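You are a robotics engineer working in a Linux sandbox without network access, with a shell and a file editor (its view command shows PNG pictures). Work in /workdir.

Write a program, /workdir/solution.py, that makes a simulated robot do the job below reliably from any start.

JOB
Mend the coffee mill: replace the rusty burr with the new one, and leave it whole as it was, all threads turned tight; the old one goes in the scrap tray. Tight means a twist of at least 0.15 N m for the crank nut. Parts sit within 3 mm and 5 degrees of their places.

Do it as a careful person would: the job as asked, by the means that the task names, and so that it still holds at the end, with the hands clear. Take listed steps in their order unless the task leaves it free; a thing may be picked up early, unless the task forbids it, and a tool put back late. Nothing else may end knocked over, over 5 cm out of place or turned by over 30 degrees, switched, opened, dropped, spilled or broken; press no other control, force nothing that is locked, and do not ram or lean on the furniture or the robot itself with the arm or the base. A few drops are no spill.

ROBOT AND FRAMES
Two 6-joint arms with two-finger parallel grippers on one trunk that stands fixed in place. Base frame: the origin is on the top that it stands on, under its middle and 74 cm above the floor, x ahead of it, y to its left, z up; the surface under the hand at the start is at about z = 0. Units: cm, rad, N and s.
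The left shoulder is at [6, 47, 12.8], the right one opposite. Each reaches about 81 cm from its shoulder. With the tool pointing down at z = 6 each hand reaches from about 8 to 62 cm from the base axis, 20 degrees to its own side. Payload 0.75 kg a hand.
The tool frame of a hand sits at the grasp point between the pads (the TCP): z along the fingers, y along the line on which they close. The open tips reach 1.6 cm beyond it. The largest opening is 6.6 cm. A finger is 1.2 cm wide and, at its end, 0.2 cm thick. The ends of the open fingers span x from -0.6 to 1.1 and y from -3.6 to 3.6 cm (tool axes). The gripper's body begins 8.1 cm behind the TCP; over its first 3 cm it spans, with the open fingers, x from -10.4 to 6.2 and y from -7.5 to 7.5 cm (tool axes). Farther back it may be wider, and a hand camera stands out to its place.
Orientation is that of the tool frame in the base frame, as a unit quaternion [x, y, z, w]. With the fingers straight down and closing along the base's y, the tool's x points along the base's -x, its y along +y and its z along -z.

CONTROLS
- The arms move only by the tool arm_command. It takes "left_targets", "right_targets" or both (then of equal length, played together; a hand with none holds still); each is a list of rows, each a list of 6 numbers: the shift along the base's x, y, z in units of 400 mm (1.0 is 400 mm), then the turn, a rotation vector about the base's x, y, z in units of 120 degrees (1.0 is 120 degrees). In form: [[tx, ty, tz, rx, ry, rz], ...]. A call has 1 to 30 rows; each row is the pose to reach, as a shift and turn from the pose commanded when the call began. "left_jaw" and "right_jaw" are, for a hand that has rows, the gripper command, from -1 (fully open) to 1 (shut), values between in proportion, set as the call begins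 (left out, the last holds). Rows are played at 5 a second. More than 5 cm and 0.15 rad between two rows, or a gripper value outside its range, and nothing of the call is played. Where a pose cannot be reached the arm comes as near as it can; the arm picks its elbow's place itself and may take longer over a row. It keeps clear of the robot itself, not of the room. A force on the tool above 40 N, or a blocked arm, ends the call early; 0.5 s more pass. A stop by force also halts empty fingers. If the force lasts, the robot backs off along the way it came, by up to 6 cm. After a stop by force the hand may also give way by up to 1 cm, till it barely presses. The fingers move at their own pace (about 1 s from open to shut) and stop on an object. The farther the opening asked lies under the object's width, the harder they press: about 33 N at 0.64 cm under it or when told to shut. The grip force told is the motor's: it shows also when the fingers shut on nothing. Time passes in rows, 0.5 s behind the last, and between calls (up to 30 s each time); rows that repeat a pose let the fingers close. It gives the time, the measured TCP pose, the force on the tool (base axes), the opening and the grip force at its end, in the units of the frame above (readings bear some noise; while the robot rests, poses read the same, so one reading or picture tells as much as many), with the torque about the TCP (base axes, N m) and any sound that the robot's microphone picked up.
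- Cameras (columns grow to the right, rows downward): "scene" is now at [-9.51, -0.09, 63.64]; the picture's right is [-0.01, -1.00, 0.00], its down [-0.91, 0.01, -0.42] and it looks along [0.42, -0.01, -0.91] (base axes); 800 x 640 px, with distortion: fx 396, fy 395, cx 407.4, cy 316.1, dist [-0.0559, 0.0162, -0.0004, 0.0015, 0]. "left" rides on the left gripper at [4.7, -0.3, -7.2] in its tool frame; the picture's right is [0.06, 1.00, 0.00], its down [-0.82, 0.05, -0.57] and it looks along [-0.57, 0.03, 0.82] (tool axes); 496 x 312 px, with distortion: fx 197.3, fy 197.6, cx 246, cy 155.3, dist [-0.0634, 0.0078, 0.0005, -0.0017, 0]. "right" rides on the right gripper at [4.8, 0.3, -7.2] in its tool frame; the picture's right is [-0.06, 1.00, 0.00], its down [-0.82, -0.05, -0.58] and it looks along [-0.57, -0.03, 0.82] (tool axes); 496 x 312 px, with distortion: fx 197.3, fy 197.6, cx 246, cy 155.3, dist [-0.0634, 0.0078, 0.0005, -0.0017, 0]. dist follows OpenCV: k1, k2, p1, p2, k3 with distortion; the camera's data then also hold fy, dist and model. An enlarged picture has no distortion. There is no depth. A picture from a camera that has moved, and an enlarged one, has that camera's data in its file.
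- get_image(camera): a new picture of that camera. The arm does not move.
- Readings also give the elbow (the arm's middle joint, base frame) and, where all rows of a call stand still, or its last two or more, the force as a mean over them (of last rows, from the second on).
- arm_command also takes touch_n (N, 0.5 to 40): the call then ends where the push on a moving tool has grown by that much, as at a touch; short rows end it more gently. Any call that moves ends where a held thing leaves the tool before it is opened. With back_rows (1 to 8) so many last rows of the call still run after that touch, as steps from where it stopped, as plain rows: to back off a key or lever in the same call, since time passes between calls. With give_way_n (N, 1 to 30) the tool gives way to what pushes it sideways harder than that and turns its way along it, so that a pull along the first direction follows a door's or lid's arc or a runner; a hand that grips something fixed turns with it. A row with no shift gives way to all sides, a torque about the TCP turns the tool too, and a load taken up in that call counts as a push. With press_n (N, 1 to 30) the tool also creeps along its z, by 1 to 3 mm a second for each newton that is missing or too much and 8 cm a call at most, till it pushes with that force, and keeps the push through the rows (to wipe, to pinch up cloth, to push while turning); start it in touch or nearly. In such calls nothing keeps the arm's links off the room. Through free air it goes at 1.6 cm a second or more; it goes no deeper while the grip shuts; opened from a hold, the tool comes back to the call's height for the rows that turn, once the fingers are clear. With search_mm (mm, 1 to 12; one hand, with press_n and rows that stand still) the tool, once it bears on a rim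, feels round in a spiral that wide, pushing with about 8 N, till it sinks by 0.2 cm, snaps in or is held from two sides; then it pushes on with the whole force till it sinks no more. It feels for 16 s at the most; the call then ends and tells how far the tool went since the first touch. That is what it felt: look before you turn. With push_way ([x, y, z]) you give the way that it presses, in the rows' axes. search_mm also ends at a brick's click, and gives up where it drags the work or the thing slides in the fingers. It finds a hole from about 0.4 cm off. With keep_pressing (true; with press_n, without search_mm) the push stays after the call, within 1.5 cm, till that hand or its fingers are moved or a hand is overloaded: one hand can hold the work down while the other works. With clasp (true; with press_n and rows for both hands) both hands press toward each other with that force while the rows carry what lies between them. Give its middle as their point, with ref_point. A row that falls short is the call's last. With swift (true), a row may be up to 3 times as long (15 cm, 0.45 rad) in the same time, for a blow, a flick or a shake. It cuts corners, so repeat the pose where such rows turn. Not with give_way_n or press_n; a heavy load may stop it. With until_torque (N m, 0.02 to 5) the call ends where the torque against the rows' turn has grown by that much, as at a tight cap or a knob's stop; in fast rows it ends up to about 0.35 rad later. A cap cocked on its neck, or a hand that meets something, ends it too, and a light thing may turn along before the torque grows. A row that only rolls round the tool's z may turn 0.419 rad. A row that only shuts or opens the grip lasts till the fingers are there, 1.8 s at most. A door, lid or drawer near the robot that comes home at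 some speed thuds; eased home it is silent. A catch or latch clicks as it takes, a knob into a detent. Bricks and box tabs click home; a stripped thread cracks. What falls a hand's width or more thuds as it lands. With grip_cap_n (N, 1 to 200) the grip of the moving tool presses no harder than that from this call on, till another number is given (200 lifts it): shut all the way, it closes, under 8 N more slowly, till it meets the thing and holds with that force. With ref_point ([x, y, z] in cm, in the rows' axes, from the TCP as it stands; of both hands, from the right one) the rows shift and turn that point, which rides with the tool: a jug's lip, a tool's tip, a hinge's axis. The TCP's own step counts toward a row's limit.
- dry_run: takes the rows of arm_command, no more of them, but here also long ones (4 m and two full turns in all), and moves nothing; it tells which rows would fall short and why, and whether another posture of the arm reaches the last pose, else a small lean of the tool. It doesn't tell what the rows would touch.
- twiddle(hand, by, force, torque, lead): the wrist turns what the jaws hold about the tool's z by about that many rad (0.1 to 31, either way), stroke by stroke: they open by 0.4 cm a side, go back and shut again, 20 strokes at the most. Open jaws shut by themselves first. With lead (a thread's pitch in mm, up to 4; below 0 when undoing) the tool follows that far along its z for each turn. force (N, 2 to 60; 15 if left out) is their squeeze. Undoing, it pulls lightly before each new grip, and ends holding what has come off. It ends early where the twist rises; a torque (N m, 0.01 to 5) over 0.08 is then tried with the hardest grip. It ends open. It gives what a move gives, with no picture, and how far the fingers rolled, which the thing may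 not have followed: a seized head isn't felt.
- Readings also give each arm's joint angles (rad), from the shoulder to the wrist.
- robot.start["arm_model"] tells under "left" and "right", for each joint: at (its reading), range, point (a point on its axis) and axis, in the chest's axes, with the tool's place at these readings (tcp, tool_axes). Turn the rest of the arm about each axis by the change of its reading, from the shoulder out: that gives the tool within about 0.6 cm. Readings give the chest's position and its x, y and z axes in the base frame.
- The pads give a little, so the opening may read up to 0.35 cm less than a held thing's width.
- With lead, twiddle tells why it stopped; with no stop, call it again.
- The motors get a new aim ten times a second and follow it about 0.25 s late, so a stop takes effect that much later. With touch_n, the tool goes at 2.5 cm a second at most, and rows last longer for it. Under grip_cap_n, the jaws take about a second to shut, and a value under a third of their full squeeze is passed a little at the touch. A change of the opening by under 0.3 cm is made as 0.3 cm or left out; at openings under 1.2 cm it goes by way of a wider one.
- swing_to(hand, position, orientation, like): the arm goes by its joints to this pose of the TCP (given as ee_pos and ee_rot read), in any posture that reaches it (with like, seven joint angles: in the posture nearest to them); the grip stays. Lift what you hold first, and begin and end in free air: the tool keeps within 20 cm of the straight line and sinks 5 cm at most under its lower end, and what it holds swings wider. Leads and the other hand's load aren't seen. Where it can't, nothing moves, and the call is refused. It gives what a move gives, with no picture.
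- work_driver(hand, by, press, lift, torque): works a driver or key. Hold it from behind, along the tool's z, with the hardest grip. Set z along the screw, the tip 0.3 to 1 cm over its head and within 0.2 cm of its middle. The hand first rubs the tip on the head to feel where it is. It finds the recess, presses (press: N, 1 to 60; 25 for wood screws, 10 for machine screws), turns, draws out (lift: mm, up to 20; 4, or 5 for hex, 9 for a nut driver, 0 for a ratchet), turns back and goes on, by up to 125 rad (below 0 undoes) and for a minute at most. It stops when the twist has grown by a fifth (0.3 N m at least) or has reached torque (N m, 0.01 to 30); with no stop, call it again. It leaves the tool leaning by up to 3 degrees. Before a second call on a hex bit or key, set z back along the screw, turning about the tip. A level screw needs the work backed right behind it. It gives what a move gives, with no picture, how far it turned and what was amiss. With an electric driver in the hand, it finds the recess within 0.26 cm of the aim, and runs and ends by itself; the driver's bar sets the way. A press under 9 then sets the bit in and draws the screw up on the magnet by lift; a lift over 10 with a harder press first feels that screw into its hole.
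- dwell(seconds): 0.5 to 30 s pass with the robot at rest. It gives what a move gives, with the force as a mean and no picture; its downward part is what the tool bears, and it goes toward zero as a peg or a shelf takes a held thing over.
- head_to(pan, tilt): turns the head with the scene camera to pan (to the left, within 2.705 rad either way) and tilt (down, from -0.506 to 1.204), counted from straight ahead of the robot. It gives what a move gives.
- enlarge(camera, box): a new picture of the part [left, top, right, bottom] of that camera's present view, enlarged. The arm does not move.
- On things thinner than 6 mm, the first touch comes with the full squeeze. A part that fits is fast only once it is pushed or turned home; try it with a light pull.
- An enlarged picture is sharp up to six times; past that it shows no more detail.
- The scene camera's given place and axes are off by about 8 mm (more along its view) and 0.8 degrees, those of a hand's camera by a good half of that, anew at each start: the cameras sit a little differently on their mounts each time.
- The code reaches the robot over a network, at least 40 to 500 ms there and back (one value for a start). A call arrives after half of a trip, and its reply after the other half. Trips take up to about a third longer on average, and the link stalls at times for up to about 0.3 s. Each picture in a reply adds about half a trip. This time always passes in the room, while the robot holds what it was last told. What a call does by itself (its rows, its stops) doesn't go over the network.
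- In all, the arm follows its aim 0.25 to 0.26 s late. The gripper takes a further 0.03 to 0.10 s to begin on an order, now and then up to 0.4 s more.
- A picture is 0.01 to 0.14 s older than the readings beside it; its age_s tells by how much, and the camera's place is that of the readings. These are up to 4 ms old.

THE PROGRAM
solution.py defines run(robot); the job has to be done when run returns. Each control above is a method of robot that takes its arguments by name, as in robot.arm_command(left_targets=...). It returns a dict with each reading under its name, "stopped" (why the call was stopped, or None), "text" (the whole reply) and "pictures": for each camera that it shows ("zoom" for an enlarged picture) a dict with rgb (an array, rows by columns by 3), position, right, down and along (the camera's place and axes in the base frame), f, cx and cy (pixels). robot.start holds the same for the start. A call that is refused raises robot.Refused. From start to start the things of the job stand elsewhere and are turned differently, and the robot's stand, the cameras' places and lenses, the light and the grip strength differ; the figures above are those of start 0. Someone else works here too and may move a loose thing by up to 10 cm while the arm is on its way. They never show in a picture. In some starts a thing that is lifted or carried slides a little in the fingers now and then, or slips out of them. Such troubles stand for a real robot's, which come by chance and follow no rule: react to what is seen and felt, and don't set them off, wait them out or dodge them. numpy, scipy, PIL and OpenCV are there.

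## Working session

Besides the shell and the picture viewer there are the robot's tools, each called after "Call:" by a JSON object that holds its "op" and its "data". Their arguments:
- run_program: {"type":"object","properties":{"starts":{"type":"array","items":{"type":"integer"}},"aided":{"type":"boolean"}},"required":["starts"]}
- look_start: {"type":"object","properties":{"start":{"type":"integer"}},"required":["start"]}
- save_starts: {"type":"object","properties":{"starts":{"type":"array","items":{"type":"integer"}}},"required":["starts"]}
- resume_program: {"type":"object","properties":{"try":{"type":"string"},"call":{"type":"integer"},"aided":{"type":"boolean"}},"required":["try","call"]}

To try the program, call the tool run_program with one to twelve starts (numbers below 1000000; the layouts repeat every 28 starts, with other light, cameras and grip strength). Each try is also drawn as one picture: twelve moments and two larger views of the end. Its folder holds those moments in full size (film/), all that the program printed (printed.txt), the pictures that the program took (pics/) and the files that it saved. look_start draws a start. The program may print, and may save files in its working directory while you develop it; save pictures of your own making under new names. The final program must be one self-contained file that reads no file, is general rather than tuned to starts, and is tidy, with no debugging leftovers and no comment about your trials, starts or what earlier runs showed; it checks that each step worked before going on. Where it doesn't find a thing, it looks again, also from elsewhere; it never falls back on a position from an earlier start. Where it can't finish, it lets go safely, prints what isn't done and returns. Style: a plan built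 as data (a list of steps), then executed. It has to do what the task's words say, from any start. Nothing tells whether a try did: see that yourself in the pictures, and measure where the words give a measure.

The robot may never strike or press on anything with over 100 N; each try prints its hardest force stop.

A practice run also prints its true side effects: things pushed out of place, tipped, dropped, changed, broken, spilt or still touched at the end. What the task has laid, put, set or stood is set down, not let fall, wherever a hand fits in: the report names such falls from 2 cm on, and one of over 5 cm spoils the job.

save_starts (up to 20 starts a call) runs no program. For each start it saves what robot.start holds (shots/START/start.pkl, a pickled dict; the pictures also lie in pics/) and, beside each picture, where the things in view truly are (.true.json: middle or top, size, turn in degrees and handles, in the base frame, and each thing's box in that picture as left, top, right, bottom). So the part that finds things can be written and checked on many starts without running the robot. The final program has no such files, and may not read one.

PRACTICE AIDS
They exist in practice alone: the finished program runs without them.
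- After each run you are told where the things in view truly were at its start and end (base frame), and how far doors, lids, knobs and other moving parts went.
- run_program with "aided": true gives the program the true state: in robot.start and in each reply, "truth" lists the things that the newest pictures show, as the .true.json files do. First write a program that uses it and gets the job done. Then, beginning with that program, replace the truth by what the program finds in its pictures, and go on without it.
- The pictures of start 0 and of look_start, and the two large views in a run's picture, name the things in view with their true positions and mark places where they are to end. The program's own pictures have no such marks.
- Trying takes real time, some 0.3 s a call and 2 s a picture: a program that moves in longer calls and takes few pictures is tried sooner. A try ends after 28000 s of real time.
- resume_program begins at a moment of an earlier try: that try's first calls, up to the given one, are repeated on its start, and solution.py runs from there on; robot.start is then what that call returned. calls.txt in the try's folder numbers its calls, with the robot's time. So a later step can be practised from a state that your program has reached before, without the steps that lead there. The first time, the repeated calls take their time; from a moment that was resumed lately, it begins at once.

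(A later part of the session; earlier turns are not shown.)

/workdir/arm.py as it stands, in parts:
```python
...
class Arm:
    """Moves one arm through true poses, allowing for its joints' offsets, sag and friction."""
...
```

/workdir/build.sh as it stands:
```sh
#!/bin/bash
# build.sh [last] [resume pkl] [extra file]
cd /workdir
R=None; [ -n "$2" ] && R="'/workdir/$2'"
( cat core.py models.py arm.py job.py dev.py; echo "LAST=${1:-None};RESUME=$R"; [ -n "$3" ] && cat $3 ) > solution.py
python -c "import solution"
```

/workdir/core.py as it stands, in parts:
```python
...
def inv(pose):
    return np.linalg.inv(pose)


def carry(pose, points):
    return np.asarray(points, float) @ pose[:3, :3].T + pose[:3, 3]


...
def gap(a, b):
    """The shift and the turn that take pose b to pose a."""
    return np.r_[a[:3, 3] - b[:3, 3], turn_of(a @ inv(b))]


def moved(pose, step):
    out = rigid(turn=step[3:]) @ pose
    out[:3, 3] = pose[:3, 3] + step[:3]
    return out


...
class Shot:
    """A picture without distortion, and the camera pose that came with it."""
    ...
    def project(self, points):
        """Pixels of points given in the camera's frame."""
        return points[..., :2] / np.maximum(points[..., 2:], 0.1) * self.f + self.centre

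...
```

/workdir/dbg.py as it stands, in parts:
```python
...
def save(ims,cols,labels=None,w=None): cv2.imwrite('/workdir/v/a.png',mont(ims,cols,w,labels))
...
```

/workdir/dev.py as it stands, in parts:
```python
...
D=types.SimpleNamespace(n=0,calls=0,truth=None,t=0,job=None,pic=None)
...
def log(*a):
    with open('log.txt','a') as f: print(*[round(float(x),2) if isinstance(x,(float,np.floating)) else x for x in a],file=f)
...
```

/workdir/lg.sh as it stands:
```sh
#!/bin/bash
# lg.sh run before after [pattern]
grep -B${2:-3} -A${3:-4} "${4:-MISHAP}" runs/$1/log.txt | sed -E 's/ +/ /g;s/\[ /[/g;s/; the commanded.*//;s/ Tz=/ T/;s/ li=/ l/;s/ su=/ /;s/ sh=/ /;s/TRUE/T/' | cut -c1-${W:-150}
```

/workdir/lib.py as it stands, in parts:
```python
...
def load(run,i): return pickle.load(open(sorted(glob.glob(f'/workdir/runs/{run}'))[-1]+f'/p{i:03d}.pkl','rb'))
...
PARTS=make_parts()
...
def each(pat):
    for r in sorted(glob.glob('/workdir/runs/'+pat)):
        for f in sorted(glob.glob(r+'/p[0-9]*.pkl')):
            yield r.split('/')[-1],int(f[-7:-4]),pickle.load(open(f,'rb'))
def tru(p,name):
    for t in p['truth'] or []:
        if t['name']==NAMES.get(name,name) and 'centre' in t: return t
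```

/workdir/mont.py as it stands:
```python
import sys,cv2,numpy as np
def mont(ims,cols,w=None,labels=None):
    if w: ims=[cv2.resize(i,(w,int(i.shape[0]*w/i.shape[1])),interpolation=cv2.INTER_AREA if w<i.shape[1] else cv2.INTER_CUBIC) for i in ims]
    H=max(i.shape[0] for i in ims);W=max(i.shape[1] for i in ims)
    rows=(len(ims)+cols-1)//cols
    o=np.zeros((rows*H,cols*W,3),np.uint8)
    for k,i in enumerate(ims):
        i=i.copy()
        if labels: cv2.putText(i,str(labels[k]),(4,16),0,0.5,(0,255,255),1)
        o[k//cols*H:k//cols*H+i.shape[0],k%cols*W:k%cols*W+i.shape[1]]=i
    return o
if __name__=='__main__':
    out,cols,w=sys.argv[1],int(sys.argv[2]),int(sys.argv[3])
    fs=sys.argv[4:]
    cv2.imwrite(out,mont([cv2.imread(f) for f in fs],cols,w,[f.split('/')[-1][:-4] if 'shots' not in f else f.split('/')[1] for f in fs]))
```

Call:
{"op": "run_program", "data": {"starts": [0,2,5,6,7], "aided": true}}

```text
start 0: the program ran to its end; ended at 695 s after 401 calls; force stops 0; side effects: burr crank was dropped, not set down; burr setter was dropped, not set down; burr hopper was dropped, not set down; picture: runs/027_start0/film.png
truly, at the start (base frame, cm): coffee mill middle [14.5, -5.0, 8.6], turned 90.0 degrees; new burr middle [22.8, -38.3, 1.9], turned 80.0 degrees; bean hopper middle [14.5, -5.0, 10.1], turned 90.0 degrees; setting ring middle [14.5, -5.0, 14.0], turned 90.0 degrees; mill crank middle [14.5, -2.8, 16.0], turned 90.0 degrees; crank nut middle [14.5, -5.0, 16.7], turned 90.0 degrees; rusty burr middle [14.5, -5.0, 8.8], turned 90.0 degrees; scrap tray top [25.3, 27.7, 0.4], turned 75.0 degrees; scrap tray middle [25.3, 27.7, 1.3], turned 75.0 degrees; spares tray middle [25.5, -38.5, 0.8], turned 99.0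 degrees
truly, at the end (base frame, cm): coffee mill middle [14.5, -5.0, 8.6], turned 90.0 degrees; new burr middle [22.8, -38.6, 1.9], turned 80.0 degrees; bean hopper middle [6.6, -26.8, 3.4], turned 133.0 degrees; spacer sleeve middle [23.9, -30.7, 0.9], turned 119.0 degrees; setting ring middle [29.4, -19.4, 0.5], turned 57.0 degrees; mill crank middle [16.0, -14.1, 2.1], turned 92.0 degrees; crank nut middle [15.7, -19.8, 1.2], turned -117.0 degrees; rusty burr middle [14.5, -5.1, 8.8], turned 90.0 degrees; scrap tray top [25.3, 27.7, 0.4], turned 75.0 degrees; scrap tray middle [25.3, 27.7, 1.3], turned 75.0 degrees; spares tray middle [25.6, -38.8, 0.8], turned 99.0 degrees
park hopper: stopped in row 9 (right hand): the held thing left the tool; the commanded pose is now the measured one
park hopper: the hopper is not to be seen
park hopper: the hopper is not to be seen

start 2: the program ran to its end; ended at 417 s after 238 calls; force stops 0; side effects: none; picture: runs/027_start2/film.png
truly, at the start (base frame, cm): coffee mill middle [19.5, 5.0, 8.6], turned 90.0 degrees; new burr middle [37.1, -25.0, 1.9], turned 11.0 degrees; bean hopper middle [19.5, 5.0, 10.1], turned 90.0 degrees; setting ring middle [19.5, 5.0, 14.0], turned 90.0 degrees; mill crank middle [19.5, 7.2, 16.0], turned 90.0 degrees; crank nut middle [19.5, 5.0, 16.7], turned 90.0 degrees; rusty burr middle [19.5, 5.0, 8.8], turned 90.0 degrees; scrap tray top [23.8, 38.8, 0.4], turned 126.0 degrees; scrap tray middle [23.8, 38.8, 1.3], turned 126.0 degrees; spares tray middle [33.5, -22.4, 0.8], turned 87.0 degrees
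truly, at the end (base frame, cm): coffee mill middle [19.5, 5.0, 8.6], turned 90.0 degrees; new burr middle [37.1, -25.0, 1.9], turned 11.0 degrees; bean hopper middle [19.5, 4.9, 10.1], turned 90.0 degrees; spacer sleeve middle [19.5, 4.9, 12.6], turned 90.0 degrees; setting ring middle [14.0, 17.5, 0.5], turned 64.0 degrees; mill crank middle [16.5, 18.8, 1.2], turned 110.0 degrees; crank nut middle [23.8, 17.1, 1.2], turned -122.0 degrees; rusty burr middle [19.5, 5.1, 8.8], turned 90.0 degrees; scrap tray top [23.8, 38.8, 0.4], turned 126.0 degrees; scrap tray middle [23.8, 38.8, 1.3], turned 126.0 degrees; spares tray middle [33.5, -22.4, 0.8], turned 87.0 degrees; coffee mill leaflet middle [-19.9, 11.2, 13.3], turned 86.0 degrees
park sleeve: the mill is not where it was
park sleeve: the mill is not where it was
park sleeve: the mill is not where it was

start 5: the program ran to its end; ended at 504 s after 274 calls; force stops 0; side effects: none; picture: runs/027_start5/film.png
truly, at the start (base frame, cm): coffee mill middle [19.5, 0.0, 8.6], turned 90.0 degrees; new burr middle [35.2, -36.5, 1.5], turned 168.0 degrees; bean hopper middle [19.5, 0.0, 10.1], turned 90.0 degrees; setting ring middle [19.5, 0.0, 14.0], turned 90.0 degrees; mill crank middle [19.5, 2.2, 16.0], turned 90.0 degrees; crank nut middle [19.5, 0.0, 16.7], turned 90.0 degrees; rusty burr middle [19.5, 0.0, 8.8], turned 90.0 degrees; scrap tray top [24.3, 35.3, 0.4], turned 104.0 degrees; scrap tray middle [24.3, 35.3, 1.3], turned 104.0 degrees; spares tray middle [24.0, -28.7, 0.8], turned 89.0 degrees
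truly, at the end (base frame, cm):

start 6: the program ran to its end; ended at 849 s after 436 calls; force stops 1, the hardest at 58 N; side effects: burr worn was dropped, not set down; burr crank was dropped, not set down; burr setter was dropped, not set down; picture: runs/027_start6/film.png
truly, at the start (base frame, cm): coffee mill middle [14.5, -5.0, 8.6], turned 90.0 degrees; new burr middle [24.7, -33.9, 1.9], turned -116.0 degrees; bean hopper middle [14.5, -5.0, 10.1], turned 90.0 degrees; setting ring middle [14.5, -5.0, 14.0], turned 90.0 degrees; mill crank middle [14.5, -2.8, 16.0], turned 90.0 degrees; crank nut middle [14.5, -5.0, 16.7], turned 90.0 degrees; rusty burr middle [14.5, -5.0, 8.8], turned 90.0 degrees; scrap tray top [15.3, 25.5, 0.4], turned 86.0 degrees; scrap tray middle [15.3, 25.5, 1.3], turned 86.0 degrees; spares tray middle [26.9, -37.0, 0.8], turned 116.0 degrees
truly, at the end (base frame, cm): coffee mill middle [14.5, -5.0, 8.6], turned 90.0 degrees; new burr middle [32.5, -5.5, 1.3], turned 163.0 degrees; bean hopper middle [-6.6, -21.9, 3.3], turned -63.0 degrees; spacer sleeve middle [-4.1, -13.1, 0.8], turned 50.0 degrees; setting ring middle [12.6, -15.5, 0.5], turned 3.0 degrees; mill crank middle [17.0, -17.6, 1.0], turned -95.0 degrees; crank nut middle [9.9, -13.0, 0.9], turned 61.0 degrees; rusty burr middle [7.4, -18.5, 1.5], turned 79.0 degrees; scrap tray top [15.3, 25.5, 0.4], turned 86.0 degrees; spares tray middle [26.9, -37.0, 0.8], turned 116.0 degrees; scrap tray middle [15.3, 25.5, 1.3], turned 86.0 degrees

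start 7: the program ran to its end; ended at 527 s after 322 calls; force stops 3, the hardest at 50 N; side effects: burr setter was dropped, not set down; burr crank was dropped, not set down; picture: runs/027_start7/film.png
truly, at the start (base frame, cm): coffee mill middle [19.5, 5.0, 8.6], turned 90.0 degrees; new burr middle [27.2, -31.0, 1.9], turned -1.0 degrees; bean hopper middle [19.5, 5.0, 10.1], turned 90.0 degrees; setting ring middle [19.5, 5.0, 14.0], turned 90.0 degrees; mill crank middle [19.5, 7.2, 16.0], turned 90.0 degrees; crank nut middle [19.5, 5.0, 16.7], turned 90.0 degrees; rusty burr middle [19.5, 5.0, 8.8], turned 90.0 degrees; scrap tray top [18.9, 33.6, 0.4], turned 118.0 degrees; scrap tray middle [18.9, 33.6, 1.3], turned 118.0 degrees; spares tray middle [30.2, -28.0, 0.8], turned 88.0 degrees
truly, at the end (base frame, cm): coffee mill middle [19.5, 5.0, 8.6], turned 90.0 degrees; new burr middle [27.2, -31.0, 1.9], turned -1.0 degrees; bean hopper middle [19.5, 5.1, 10.1], turned 90.0 degrees; spacer sleeve middle [19.7, 17.4, 0.8], turned -38.0 degrees; setting ring middle [28.7, 20.3, 0.5], turned -114.0 degrees; mill crank middle [11.7, 26.7, 1.2], turned 118.0 degrees; crank nut middle [17.9, 18.9, 1.2], turned -77.0 degrees; rusty burr middle [19.5, 5.1, 8.8], turned 90.0 degrees; scrap tray top [18.9, 33.6, 0.4], turned 118.0 degrees; spares tray middle [30.2, -28.0, 0.8], turned 88.0 degrees; scrap tray middle [18.9, 33.6, 1.3], turned 118.0 degrees; coffee mill leaflet middle [-17.9, 13.6, 13.3], turned 88.0 degrees
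park hopper: stopped in row 5 (left hand): the force on the tool passed its limit at 50 N (the readings are from after the stop); the commanded pose is now the measured one
park hopper: stopped in row 5 (left hand): the force on the tool passed its limit at 46 N (the readings are from after the stop); the commanded pose is now the measured one
park hopper: stopped in row 5 (left hand): the force on the tool passed its limit at 40 N (the readings are from after the stop); the commanded pose is now the measured one
```

```bash
cd /workdir; for s in 0 2 5 6 7; do echo == $s; grep -E "^DROP|LOST|MISHAP|Error" runs/027_start$s/log.txt | tr -d "[](),"| sed -E 's/ +/ /g;s/; the commanded.*//;s/DROP //' | cut -c1-110; done
```

```text
== 0
nut 7 0 14.53 -19.19 13.1 -17.3 1.2 -135.0 90 -0.5 2.9
crank 7 0 19.05 -19.22 21.1 -17.7 1.5 21.0 3 -0.2 3.2
crank 12 1 19.05 -19.22 15.6 -14.2 2.1 99.0 9 0.0 4.2
LOST the fingers do not get round the crank
ring 7 0 21.34 -19.24 21.5 -19.8 0.5 88.0 0 0.0 1.0
ring 12 1 21.34 -19.24 21.0 -18.9 0.5 80.0 0 0.0 1.0
ring 16 2 21.34 -19.24 21.4 -19.2 0.5 92.0 0 0.0 1.0
ring 12 3 21.34 -19.24 21.9 -17.7 0.5 87.0 0 0.0 1.0
ring 5 4 21.34 -19.24 29.4 -19.4 0.5 57.0 180 0.0 1.0
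sleeve 7 0 20.23 -19.1 23.6 -30.5 0.9 118.0 0 0.0 1.8
LOST the fingers do not get round the sleeve
hopper 7 0 5.05 -19.12 3.4 -17.8 2.8 90.0 0 0.0 5.6
hopper 12 1 5.05 -19.12 12.1 -23.8 2.8 142.0 0 0.0 5.6
hopper 16 2 5.05 -19.12 4.9 -19.4 2.8 91.0 0 0.0 5.6
hopper 12 3 5.05 -19.12 -5.9 -11.7 2.8 123.0 0 0.0 5.6
 MISHAP park hopper stopped in row 9 right hand: the held thing left the tool
 MISHAP park hopper the hopper is not to be seen
 MISHAP park hopper the hopper is not to be seen
== 2
nut 7 0 18.61 18.59 23.8 17.1 1.2 -122.0 90 -0.5 2.9
crank 7 0 18.49 18.61 16.5 18.8 1.2 110.0 90 -0.1 2.4
ring 7 0 9. 18.63 9.8 19.0 0.5 89.0 0 0.0 1.0
ring 12 1 9. 18.63 8.4 18.1 0.5 90.0 0 0.0 1.0
ring 16 2 9. 18.63 8.8 19.1 0.5 100.0 0 0.0 1.0
ring 12 3 9. 18.63 9.9 17.4 0.5 90.0 0 0.0 1.0
ring 5 4 9. 18.63 14.0 17.5 0.5 64.0 0 0.0 1.0
 MISHAP park sleeve the mill is not where it was
 MISHAP park sleeve the mill is not where it was
 MISHAP park sleeve the mill is not where it was
== 5
nut 7 0 18.65 -13.74 19.0 -17.0 1.2 -20.0 90 -0.5 2.9
crank 7 0 23.98 -13.7 27.0 -13.8 1.2 77.0 90 -0.1 2.4
ring 7 0 12.69 -13.74 13.0 -13.1 0.5 -126.0 180 0.0 1.0
ring 12 1 12.69 -13.74 13.1 -13.0 0.5 142.0 0 0.0 1.0
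ring 16 2 12.69 -13.74 None
sleeve 7 0 22.67 -13.73 None
hopper 7 0 8.28 -13.74 None
rusty burr 7 0 9.89 -13.74 None
new burr 7 0 12.69 -15.34 None
== 6
nut 7 0 14.48 -19.23 9.9 -13.0 0.9 61.0 180 0.0 1.7
LOST stopped in row 3 right hand: the force on the tool passed its limit at 58 N the readings are from after t
crank 7 0 14.59 -19.23 16.7 -19.0 1.5 4.0 3 -0.2 3.2
crank 12 1 14.59 -19.23 16.8 -20.2 1.5 -17.0 3 -0.2 3.2
crank 16 2 14.59 -19.23 14.1 -16.9 1.5 39.0 3 -0.2 3.2
crank 12 3 14.59 -19.23 17.0 -17.6 1.0 -95.0 160 -1.8 3.7
ring 7 0 13.28 -19.62 14.2 -18.6 0.5 89.0 0 0.0 1.0
ring 12 1 13.28 -19.62 13.1 -17.3 0.5 90.0 0 0.0 1.0
ring 16 2 13.28 -19.62 12.4 -19.8 0.5 99.0 0 0.0 1.0
ring 12 3 13.28 -19.62 13.9 -19.0 0.5 89.0 0 0.0 1.0
ring 5 4 13.28 -19.62 12.5 -15.6 0.5 2.0 180 0.0 1.0
sleeve 7 0 8.12 -19.04 -4.1 -13.1 0.8 50.0 90 -0.3 2.0
hopper 7 0 5.3 -19.05 -0.1 -19.2 2.8 88.0 0 0.0 5.6
hopper 12 1 5.3 -19.05 -3.9 -24.2 3.4 -48.0 68 -2.0 8.8
rusty burr 7 0 7.66 -19.04 0.1 -15.0 1.5 93.0 0 0.0 3.0
rusty burr 12 1 7.66 -19.04 7.4 -18.5 1.5 79.0 180 0.0 3.0
new burr 7 0 28.86 -10.24 32.5 -5.5 1.3 163.0 112 -1.5 4.2
== 7
nut 7 0 20.67 19.32 19.8 19.1 0.9 -50.0 0 0.0 1.7
nut 12 1 20.67 19.32 17.9 18.9 1.2 -77.0 90 -0.5 2.9
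crank 7 0 13.79 19.33 10.7 20.1 1.5 166.0 3 -0.2 3.2
crank 12 1 13.79 19.33 10.3 19.7 1.5 167.0 3 -0.2 3.2
crank 16 2 13.79 19.33 11.7 26.7 1.2 118.0 90 -0.1 2.4
ring 7 0 25.07 19.37 24.1 19.2 0.5 89.0 0 0.0 1.0
ring 12 1 25.07 19.37 24.0 19.4 0.5 90.0 0 0.0 1.0
ring 16 2 25.07 19.37 24.5 19.6 0.5 43.0 0 0.0 1.0
ring 12 3 25.07 19.37 25.4 17.4 0.5 33.0 0 0.0 1.0
ring 5 4 25.07 19.37 28.7 20.3 0.5 -114.0 180 0.0 1.0
sleeve 7 0 23.79 19.26 22.7 20.4 0.9 88.0 0 0.0 1.8
sleeve 12 1 23.79 19.26 19.7 17.4 0.8 -38.0 90 -0.3 2.0
 MISHAP park hopper stopped in row 5 left hand: the force on the tool passed its limit at 50 N the readings ar
 MISHAP park hopper stopped in row 5 left hand: the force on the tool passed its limit at 46 N the readings ar
 MISHAP park hopper stopped in row 5 left hand: the force on the tool passed its limit at 40 N the readings ar
```

```bash
cd /workdir && cat > t23.py <<'EOF'
from lib import *
ims=[];lab=[]
for r,i,p in each('027_*'):
    if p['tag'].startswith('lying') and not p['calls']:
        name=p['tag'][6:-2];t=tru(p,name)
        if not t: continue
        s=Shot(p,p.get('top'))
        if p['tag'][-1]=='s':
            if s.f<1500: continue
            pose=s.pose
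        else:
            h=p['hand'];pose=s.pose@inv(h['given'])@h['mount']
        c=carry(inv(pose),t['centre']);uv=s.project(c);R=(PARTS[name].radius+2.2+2*(name=='crank'))*s.f/c[2]
        ims.append(cv2.resize(cv2.getRectSubPix(p['rgb'][...,::-1].copy(),(int(2*R),int(2*R)),tuple(map(float,uv))),(200,200),interpolation=cv2.INTER_AREA));lab.append(f"{r[9:]}/{i} {name[:5]} t{t['tilt']}")
print(len(ims))
save(ims,8,lab)
EOF
python t23.py
```

```text
51
```

View /workdir/v/a.png

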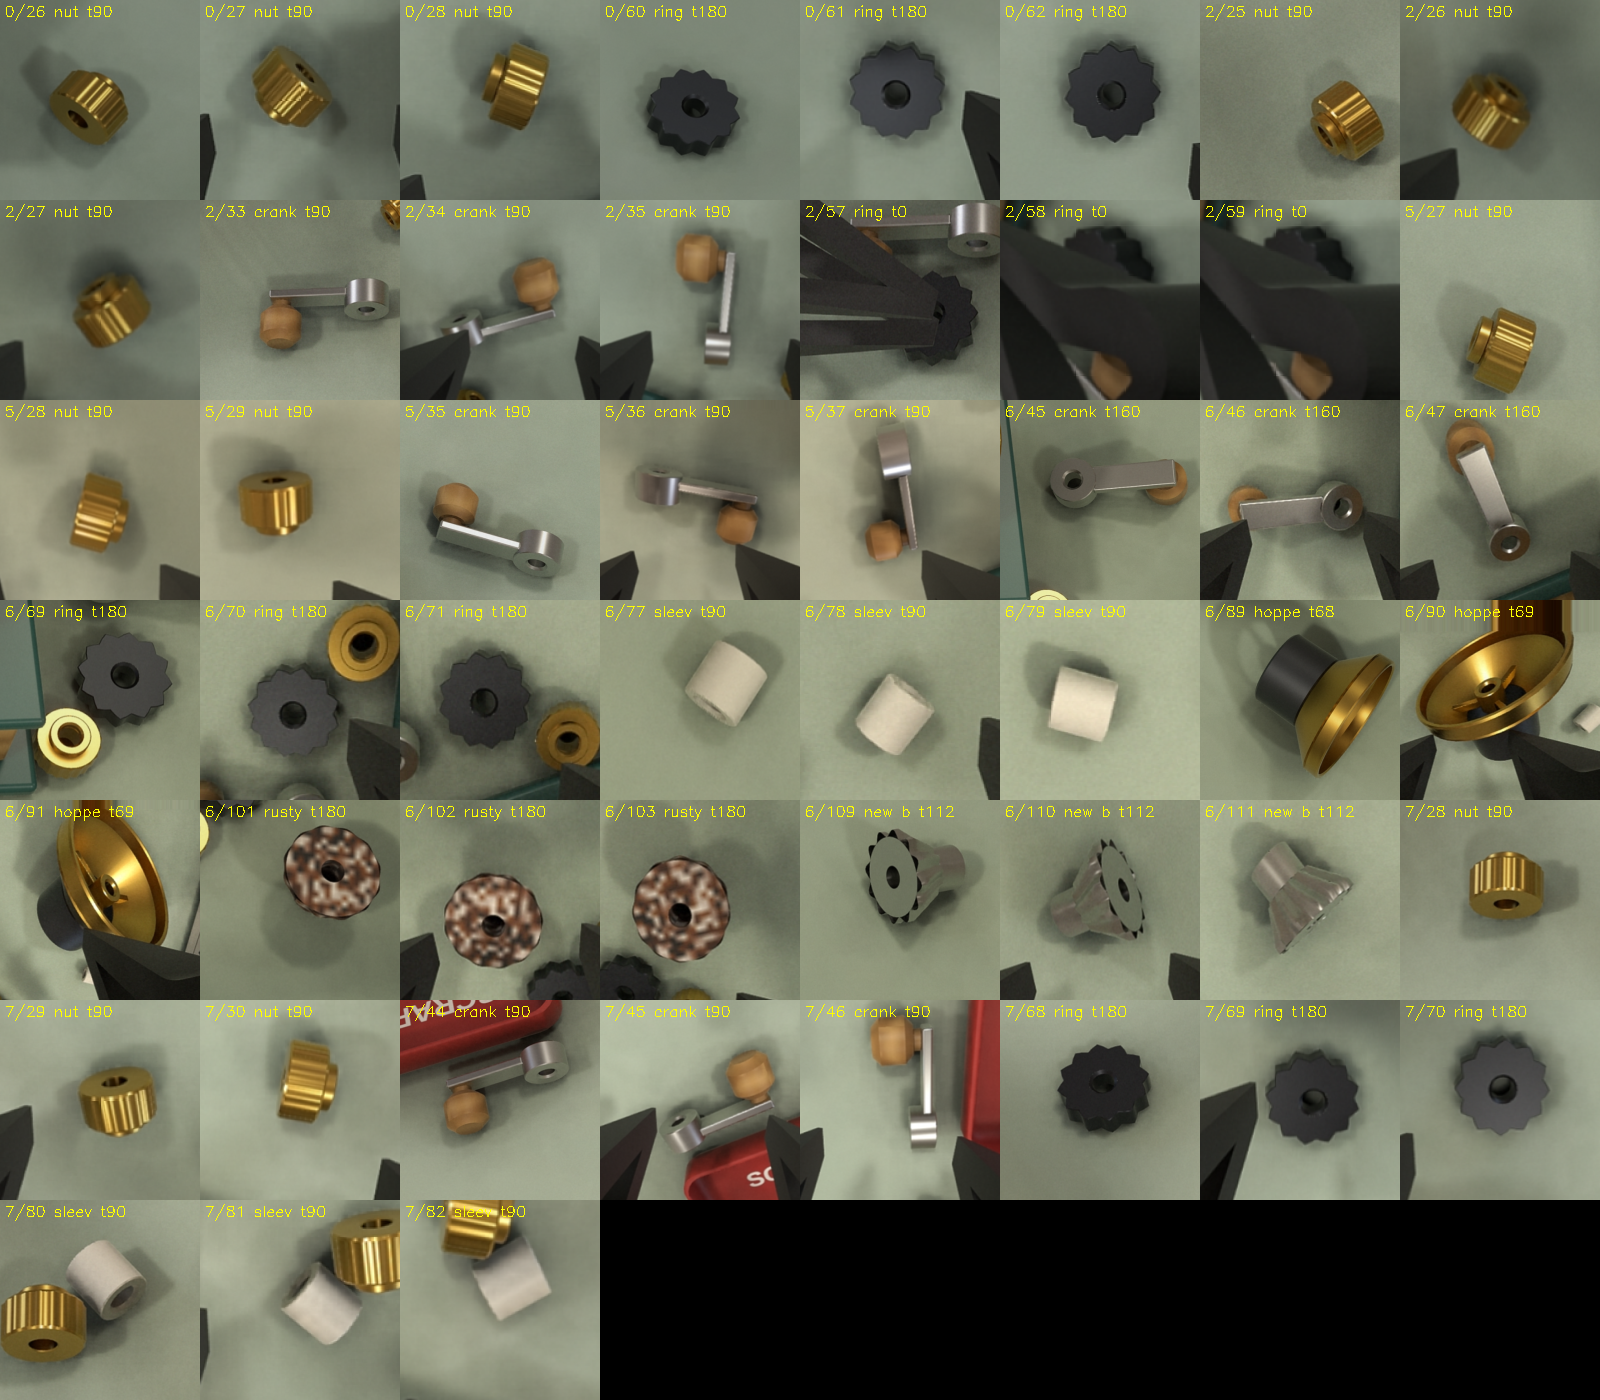

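```bash
cd /workdir && W=170 ./lg.sh 027_start2 9 1 "MISHAP" | head -14; echo; W=170 ./lg.sh 027_start5 3 3 "None" | head -9; echo; W=170 ./lg.sh 027_start7 7 1 "MISHAP" | head -12; tail -3 runs/027_start5/calls.txt; python mont.py v/a.png 2 600 runs/027_start2/film/$(ls runs/027_start2/film | tail -1) runs/027_start5/film/$(ls runs/027_start5/film | tail -1) runs/027_start7/film/$(ls runs/027_start7/film | tail -1); ls runs/027_start2/film
```

```text
 TEXT 205 left hand out of reach, approached as far as the arm can: row 5 (row 5: the arm would meet the robot's body; short by 0.1 cm and 0.105 rad)
DROP ring 5 4 [9. 18.63] ([14.0, 17.5, 0.5], 64.0, 0, [0.0, 1.0])
 TEXT 209 left hand out of reach, approached as far as the arm can: row 1 (row 1: the arm would meet the robot's body; short by 2.7 cm and 0.14 rad)
 TEXT 211 left hand out of reach, approached as far as the arm can: row 1 (row 1: the arm would meet the robot's body; short by 0.4 cm and 0.14 rad)
 TEXT 213 left hand out of reach, approached as far as the arm can: row 1 (row 1: the arm would meet the robot's body; short by 0.4 cm and 0.14 rad)
STEP 5 park sleeve call=213 t=381 pics=59
 TEXT 214 left hand out of reach, approached as far as the arm can: row 1 (row 1: the arm would meet the robot's body; short by 2.5 cm and 0.14 rad)
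 p60 mill l FAIL 0.12 30 d=[-0.04 0.02 -0.01 -0.1 0.57 -0.56] at=[18.54 4.53 -0.01] -0.5 T [19.5, 5.0, 8.6] y90 t0 z0.0
 p60 mill l FAILSHIFTED 0.12 31 d=[-0.06 -0.25 -0.03 -0.05 0.32 -1.14] at=[18.54 4.53 -0.01] -0.5 T [19.5, 5.0, 8.6] y90 t0 z0.0
 MISHAP park sleeve the mill is not where it was
 TEXT 218 left hand out of reach, approached as far as the arm can: row 1 (row 1: the arm would meet the robot's body; short by 1.6 cm and 0.122 rad)
 TEXT 223 left hand out of reach, approached as far as the arm can: row 7 (row 7: the arm can't take that pose from this posture; short by 0.3 cm and 0.035 rad)
 p61 mill l FAIL 0.58 118 d=[-0.06 0.05 -0.15 0.05 0.62 -0.61] at=[18.54 4.53 -0.01] -0.5 T [19.5, 5.0, 8.6] y90 t0 z0.0
 p61 mill l FAILSHIFTED 0.58 118 d=[-0.06 0.05 -0.15 0.03 0.64 -0.77] at=[18.54 4.53 -0.01] -0.5 T [19.5, 5.0, 8.6] y90 t0 z0.0

 shut r c203 t=383 p=[12.86 -12.47 1.87] yaw=-8 F=[0.4 -2.1 -0.8] T-0.01 o=3.7 g=33.2 
 p48 held ring 0.80 85 l0.74 [0.06 0.03 1.89] [-0.3 0.6 120.3] T [13.2, -13.0, 3.5] y142 t0 z3.0
 TEXT 207 heard: thud
DROP ring 16 2 [12.69 -13.74] None
STEP 5 park sleeve call=211 t=395 pics=49
 p50 mill r 0.83 153 d=[-0.01 -0. -0.01 -0. 0.02 -0.01] at=[18.86 0.59 -0.01] -0.2 
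 p50 see sleeve 0.76 95 l0.82 [18.81 0.55 11.81] [0.4 0.1 -0.2] 
--
 shut r c218 t=408 p=[18.95 0.54 13.66] yaw=0 F=[2.2 9.1 1.8] T-0.04 o=1.68 g=33.1 

 shut l c280 t=467 p=[23.65 20.7 2.01] yaw=-0 F=[3.3 -4.5 2.9] T0.02 o=1.68 g=33.3 
 p77 held sleeve 0.67 65 l0.79 [0.17 -0.08 2.06] [0. -0.1 180. ] T [22.6, 20.7, 3.6] y88 t0 z2.7
 TEXT 284 heard: thud
DROP sleeve 12 1 [23.79 19.26] ([19.7, 17.4, 0.8], -38.0, 90, [-0.3, 2.0])
STEP 6 park hopper call=295 t=493 pics=82
 p83 mill l 0.86 153 d=[0.01 0.02 -0.01 0.04 -0.02 0.04] at=[20.48 5.17 -0.01] 0.3 T [19.5, 5.0, 8.6] y90 t0 z0.0
 p83 see hopper 0.67 171 l1.00 [20.51 5.25 7.25] [-0.4 -0.2 0.6] T [19.5, 5.1, 10.1] y90 t0 z7.3
 MISHAP park hopper stopped in row 5 (left hand): the force on the tool passed its limit at 50 N (the readings are from after the stop)
 p84 mill l 0.84 156 d=[-0.01 0.03 -0.01 0.04 -0.04 -0.06] at=[20.44 5.14 -0. ] 0.3 T [19.5, 5.0, 8.6] y90 t0 z0.0
 p84 see hopper 0.68 173 l1.00 [20.47 5.24 7.3 ] [-0.4 -0.2 0.5] T [19.5, 5.1, 10.1] y90 t0 z7.3
 MISHAP park hopper stopped in row 5 (left hand): the force on the tool passed its limit at 46 N (the readings are from after the stop)
 p85 mill l 0.85 157 d=[-0.03 0.01 -0.01 0.01 -0.02 -0.01] at=[20.42 5.14 -0. ] 0.3 T [19.5, 5.0, 8.6] y90 t0 z0.0
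272 500.5 s arm_command
273 503.8 s arm_command
274 503.9 s get_image
00_0s.png
01_32s.png
02_61s.png
03_87s.png
04_112s.png
05_143s.png
06_191s.png
07_218s.png
08_258s.png
09_300s.png
10_353s.png
11_417s.png
```

```bash
cd /workdir && sed -n '293,322p' runs/027_start7/calls.txt | tr '\n' ';'; python - <<'EOF'
from lib import *
for i in (77,82,83,84):
    p=load('027_start7',i);h=p['hand'];print(i,h['angles'],h['opening'],h['aim'][:3,3],np.degrees(h['offsets']))
import glob
ims=[cv2.imread(sorted(glob.glob(f'runs/027_start{s}/film/*'))[-1]) for s in (5,7)]
ims=[cv2.resize(i,(640,int(640*i.shape[0]/i.shape[1]))) for i in ims]+[load('027_start7',83)['rgb'][...,::-1]]
save(ims,3,w=560)
EOF
```

```text
293 488.4 s arm_command;294 488.4 s enlarge;295 492.7 s arm_command;296 496.2 s arm_command;297 496.3 s enlarge;298 498.2 s arm_command;299 499.4 s arm_command;300 500.7 s arm_command;301 501.8 s swing_to;302 503.0 s arm_command;303 504.2 s arm_command;304 505.0 s swing_to;305 507.2 s arm_command;306 507.3 s enlarge;307 509.0 s arm_command;308 510.2 s arm_command;309 511.4 s arm_command;310 512.5 s swing_to;311 513.5 s arm_command;312 514.8 s arm_command;313 515.6 s swing_to;314 518.0 s arm_command;315 518.1 s enlarge;316 519.9 s arm_command;317 521.1 s arm_command;318 522.7 s arm_command;319 523.8 s swing_to;320 524.8 s arm_command;321 526.0 s arm_command;322 526.9 s swing_to;77 [0.98 0.04 2.16 0.02 0.97 1.02] 1.68 [23.51 20.73  5.23] [-0.15  0.22  0.18 -1.41 -1.78 -2.57]
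82 [ 1.26 -0.06  2.06 -0.18  1.12  0.21] 4.18 [19.37 17.46 10.87] [-0.15  0.22  0.18 -1.41 -1.78 -2.57]
83 [1.25 0.32 1.14 0.08 1.7  1.32] 3.38 [18.92  4.56 23.62] [-0.15  0.22  0.18 -1.41 -1.78 -2.57]
84 [ 1.28  0.18  1.36 -0.01  1.44  1.34] 3.38 [18.93  4.59 23.61] [-0.12  0.23  0.15 -1.41 -1.78 -2.52]
```

View /workdir/v/a.png

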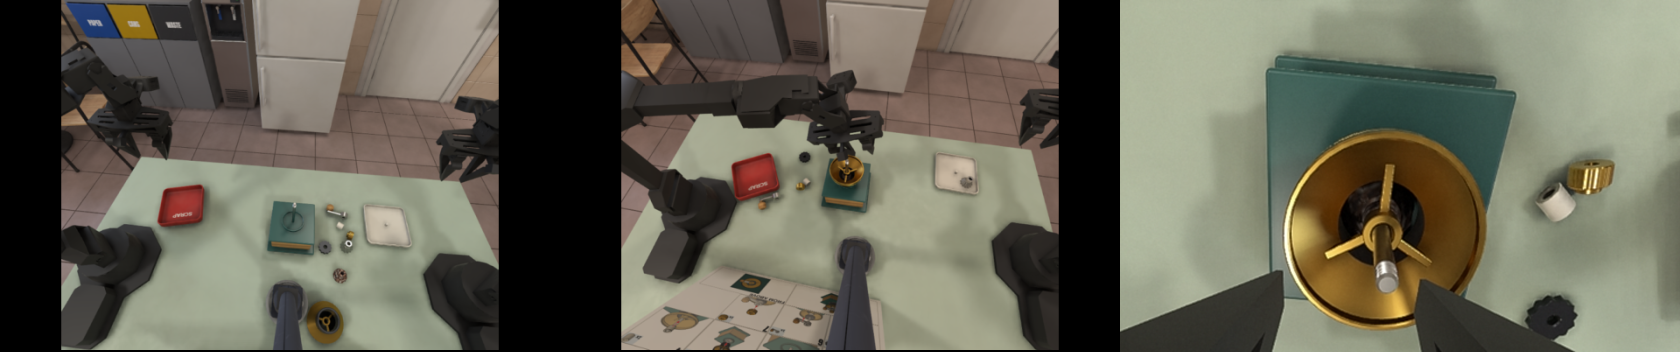

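```bash
cd /workdir && cat > x3.py <<'EOF'

_command=Arm.command
def command(s,steps,opening=None,**o):
    was=s.aim
    try: return _command(s,steps,opening,**o)
    finally: log(f"   c{D.calls} {s.name[0]} n={len(steps)} aim={moved(was,steps[-1])[:3,3]} read-aim={gap(s.read,moved(was,steps[-1]))*[1,1,1,57,57,57]} q={s.angles} F={np.array(s.last[s.name+'_wrist_force'])} trim={s.trim*1000}")
Arm.command=command
EOF
./build.sh 7 runs/027_start7/s6.pkl x3.py
```

```text
(no output)
```

Call:
{"op": "resume_program", "data": {"try": "027_start7", "call": 295, "aided": true}}

```text
start 7: the program ran to its end; ended at 528 s after 27 calls; force stops 3, the hardest at 48 N; side effects: burr crank was dropped, not set down; burr setter was dropped, not set down; picture: runs/028_start7/film.png
truly, at the start (base frame, cm): coffee mill middle [19.5, 5.0, 8.6], turned 90.0 degrees; new burr middle [27.2, -31.0, 1.9], turned -1.0 degrees; bean hopper middle [19.5, 5.0, 10.1], turned 90.0 degrees; setting ring middle [19.5, 5.0, 14.0], turned 90.0 degrees; mill crank middle [19.5, 7.2, 16.0], turned 90.0 degrees; crank nut middle [19.5, 5.0, 16.7], turned 90.0 degrees; rusty burr middle [19.5, 5.0, 8.8], turned 90.0 degrees; scrap tray top [18.9, 33.6, 0.4], turned 118.0 degrees; scrap tray middle [18.9, 33.6, 1.3], turned 118.0 degrees; spares tray middle [30.2, -28.0, 0.8], turned 88.0 degrees
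truly, at the end (base frame, cm): coffee mill middle [19.5, 5.0, 8.6], turned 90.0 degrees; new burr middle [27.2, -31.0, 1.9], turned -1.0 degrees; bean hopper middle [19.5, 5.1, 10.1], turned 90.0 degrees; spacer sleeve middle [19.7, 17.4, 0.8], turned -38.0 degrees; setting ring middle [28.7, 20.3, 0.5], turned -114.0 degrees; mill crank middle [11.7, 26.7, 1.2], turned 118.0 degrees; crank nut middle [17.9, 18.9, 1.2], turned -77.0 degrees; rusty burr middle [19.5, 5.1, 8.8], turned 90.0 degrees; scrap tray top [18.9, 33.6, 0.4], turned 118.0 degrees; spares tray middle [30.2, -28.0, 0.8], turned 88.0 degrees; scrap tray middle [18.9, 33.6, 1.3], turned 118.0 degrees; coffee mill leaflet middle [-17.9, 13.6, 13.3], turned 88.0 degrees
park hopper: stopped in row 5 (left hand): the force on the tool passed its limit at 48 N (the readings are from after the stop); the commanded pose is now the measured one
park hopper: stopped in row 5 (left hand): the force on the tool passed its limit at 40 N (the readings are from after the stop); the commanded pose is now the measured one
park hopper: stopped in row 5 (left hand): the force on the tool passed its limit at 40 N (the readings are from after the stop); the commanded pose is now the measured one
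```

```bash
cd /workdir && head -14 runs/028*/log.txt | sed -E 's/ +/ /g;s/\[ /[/g' | cut -c1-220
```

```text
STEP 6 park hopper call=295 t=0 pics=82
 c296 l n=14 aim=[18.92 4.56 23.62] read-aim=[-0.29 -0.21 -0.74 9.98 7.91 -0.28] q=[1.25 0.32 1.14 0.08 1.7 1.32] F=[1.1 -2. 0.5] trim=[4.36 -95.54 144.89 -28.25 -237.62 11.29]
 p83 mill l sh=0.86 su=153 d=[-0. 0.02 -0.01 0.03 0. 0.02] at=[20.49 5.18 -0. ] 0.3 TRUE [19.5, 5.0, 8.6] y90 t0 z0.0
 p83 see hopper sh=0.68 su=172 li=1.00 [20.52 5.26 7.26] [-0.4 -0.2 0.6] TRUE [19.5, 5.1, 10.1] y90 t0 z7.3
 c298 l n=5 aim=[20.6 4.7 15.67] read-aim=[-0.94 -0.44 3.35 5.17 7.13 -0.25] q=[1.22 0.27 1.35 0.09 1.46 1.28] F=[-3.2 8.8 -4.7] trim=[4.36 -95.54 144.89 -28.25 -237.62 11.29]
 MISHAP park hopper stopped in row 5 (left hand): the force on the tool passed its limit at 48 N (the readings are from after the stop); the commanded pose is now the measured one
 c299 l n=2 aim=[20.39 3.43 20.23] read-aim=[-0.73 0.88 -1.08 11.18 5.83 -1.38] q=[1.22 0.27 1.34 0.09 1.47 1.28] F=[-5.6 12.3 -5.8] trim=[4.36 -95.54 144.89 -28.25 -237.62 11.29]
 c300 l n=4 aim=[20.37 3.42 23.46] read-aim=[-0.67 0.8 -0.84 10.86 5.77 -1.19] q=[1.22 0.27 1.22 0.09 1.59 1.3 ] F=[-3.7 10.1 -3.3] trim=[4.36 -95.54 144.89 -28.25 -237.62 11.29]
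 c302 r n=2 aim=[24.03 -32.36 27.49] read-aim=[-0.02 0.01 -0.23 -0.26 0.37 -0.23] q=[0.67 -0.43 1.85 0.02 1.69 0.67] F=[0. 0.8 -0.3] trim=[0. 0. 0. 0. 0. 0.]
 c303 r n=3 aim=[23.93 -32.41 27.69] read-aim=[0.07 0.07 -0.43 -0.6 0.76 -0. ] q=[0.67 -0.43 1.85 0.02 1.69 0.67] F=[2.6 1.2 -0.3] trim=[0. 0. 0. 0. 0. 0.]
 c305 l n=8 aim=[18.92 4.6 23.61] read-aim=[0.03 -0.02 -1.23 1.85 0.59 0.03] q=[1.28 0.18 1.36 -0. 1.44 1.33] F=[1.4 -4. 1.4] trim=[4.36 -95.54 144.89 -28.25 -237.62 11.29]
 p84 mill l sh=0.84 su=157 d=[-0.02 0.03 0.01 0.03 -0.04 -0.05] at=[20.44 5.18 0.01] 0.3 TRUE [19.5, 5.0, 8.6] y90 t0 z0.0
 p84 see hopper sh=0.67 su=172 li=1.00 [20.46 5.28 7.31] [-0.3 -0.3 0.5] TRUE [19.5, 5.1, 10.1] y90 t0 z7.3
 c307 l n=5 aim=[20.57 4.71 15.69] read-aim=[-0.83 -1.09 2.93 -4.77 -0.54 -0.74] q=[1.26 0.15 1.55 0.01 1.17 1.31] F=[-0.9 3.7 -4.6] trim=[4.36 -95.54 144.89 -28.25 -237.62 11.29]
```

```bash
cd /workdir && grep -E "TEXT|^ at |DROP" runs/027_start7/log.txt | grep -v thud | sed -E 's/ +/ /g;s/\[ /[/g;s/ F=.*//' | cut -c1-150 | tail -22; grep -h "out of reach" runs/0*/log.txt | sed -E 's/.*\(row [0-9]+: //;s/; short.*//' | sort | uniq -c
```

```text
DROP nut 12 1 [20.67 19.32] ([17.9, 18.9, 1.2], -77.0, 90, [-0.5, 2.9])
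 at l c116 t=216 p=[20.53 5.2 16.34] err=[-0.12 0.11 0.01 0.1 0.17 0.05]
DROP crank 7 0 [13.79 19.33] ([10.7, 20.1, 1.5], 166.0, 3, [-0.2, 3.2])
 at l c132 t=241 p=[13.94 19.87 1.84] err=[0.04 -0.01 0. -0.05 0.08 -0.03]
DROP crank 12 1 [13.79 19.33] ([10.3, 19.7, 1.5], 167.0, 3, [-0.2, 3.2])
 at l c147 t=264 p=[13.58 19.51 1.85] err=[-0.03 0.02 -0.02 -0.06 -0.02 -0.21]
DROP crank 16 2 [13.79 19.33] ([11.7, 26.7, 1.2], 118.0, 90, [-0.1, 2.4])
 at l c167 t=293 p=[20.78 5.38 15.14] err=[0.05 0.11 -0.04 0.25 0.08 -0.04]
DROP ring 7 0 [25.07 19.37] ([24.1, 19.2, 0.5], 89.0, 0, [0.0, 1.0])
 at l c183 t=316 p=[24.89 19.62 1.76] err=[-0.15 0.05 0.01 0.01 0.15 0.02]
DROP ring 12 1 [25.07 19.37] ([24.0, 19.4, 0.5], 90.0, 0, [0.0, 1.0])
 at l c198 t=337 p=[24.9 19.83 1.68] err=[-0.07 0.07 -0.06 0.22 -0.06 0.2 ]
DROP ring 16 2 [25.07 19.37] ([24.5, 19.6, 0.5], 43.0, 0, [0.0, 1.0])
 at l c213 t=358 p=[25.31 20.08 1.64] err=[-0.12 0.02 -0.06 0.06 0.12 -0.23]
DROP ring 12 3 [25.07 19.37] ([25.4, 17.4, 0.5], 33.0, 0, [0.0, 1.0])
 at l c230 t=385 p=[26.29 17.85 1.64] err=[-0.08 0.02 -0.07 -0.03 0.15 0.11]
 TEXT 235 left hand out of reach, approached as far as the arm can: row 8 (row 8: the arm can't take that pose from this posture; short by 0.2 cm and 
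DROP ring 5 4 [25.07 19.37] ([28.7, 20.3, 0.5], -114.0, 180, [0.0, 1.0])
 at l c256 t=429 p=[20.63 5.38 13.69] err=[-0.02 0.22 -0.03 0.37 0.43 -0.25]
DROP sleeve 7 0 [23.79 19.26] ([22.7, 20.4, 0.9], 88.0, 0, [0.0, 1.8])
 at l c279 t=466 p=[23.67 20.68 2.01] err=[0.07 0.01 -0.02 -0.24 -0.28 -0.02]
DROP sleeve 12 1 [23.79 19.26] ([19.7, 17.4, 0.8], -38.0, 90, [-0.3, 2.0])
      1  MISHAP scrap rusty burr the rusty burr is out of reach
      1 joint 3, 5 at its end (1 is at the shoulder)
      1 joint 6 at its end (1 is at the shoulder)
      7 the arm can't take that pose from this posture
     16 the arm would meet the robot's body
```

```bash
cd /workdir && cat > t24.py <<'EOF'
from lib import *
ims=[];lab=[]
for r,i in (('5',27),('7',30),('5',35),('7',46),('6',89),('6',111),('6',109),('6',45)):
    p=load('027_start'+r,i);name=p['tag'][6:-2];t=tru(p,name)
    s=Shot(p,p.get('top'));h=p.get('hand');pose=s.pose@inv(h['given'])@h['mount'] if h else s.pose
    c=carry(inv(pose),t['centre']);uv=s.project(c);R=(PARTS[name].radius+1.5+2*(name=='crank'))*s.f/c[2]
    ims.append(cv2.resize(cv2.getRectSubPix(p['rgb'][...,::-1].copy(),(int(2*R),int(2*R)),tuple(map(float,uv))),(380,380),interpolation=cv2.INTER_CUBIC));lab.append(f"{r}/{i} {2*R*c[2]/s.f:.1f}cm")
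save(ims,4,lab)
import pickle
S=pickle.load(open(glob.glob('shots/0/start.pkl')[0],'rb'));print([np.round(r,2).tolist() for r in S['arm_model']['right']['range']])
print(load('027_start6',45)['truth'])
EOF
python t24.py | cut -c1-900
```

```text
[[-3.05, 3.05], [-1.82, 1.22], [0.0, 0.0], [0.03, 3.11], [-3.05, 3.05], [-1.83, 2.2], [-3.05, 3.05]]
[{'name': 'coffee mill', 'centre': [14.5, -5.0, 8.6], 'size': [13.2, 13.2, 17.1], 'yaw': 90.0, 'tilt': 0, 'foot_top_z': [0.0, 17.1]}, {'name': 'new burr', 'centre': [24.7, -33.9, 1.9], 'size': [3.8, 3.8, 3.0], 'yaw': -116.0, 'tilt': 0, 'foot_top_z': [0.4, 3.4]}, {'name': 'bean hopper', 'centre': [14.5, -5.0, 10.1], 'size': [8.8, 8.8, 5.6], 'yaw': 84.0, 'tilt': 0, 'foot_top_z': [7.3, 12.9]}, {'name': 'setting ring', 'centre': [14.5, -5.1, 14.0], 'size': [3.8, 3.8, 1.0], 'yaw': 84.0, 'tilt': 0, 'foot_top_z': [13.5, 14.5]}, {'name': 'mill crank', 'centre': [17.0, -17.6, 1.0], 'size': [6.9, 2.4, 3.1], 'yaw': -95.0, 'tilt': 160, 'foot_top_z': [-1.8, 3.7]}, {'name': 'crank nut', 'centre': [9.9, -13.0, 0.9], 'size': [2.6, 2.6, 1.7], 'yaw': 61.0, 'tilt': 180, 'foot_top_z': [0.0, 1.7]}, {'name': 'rusty burr', 'centre': [14.5, -5.1, 8.8], 'size': [3.8, 3.8, 3.0], 'yaw': 90.0, 'tilt': 0, 'foot_top_
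```

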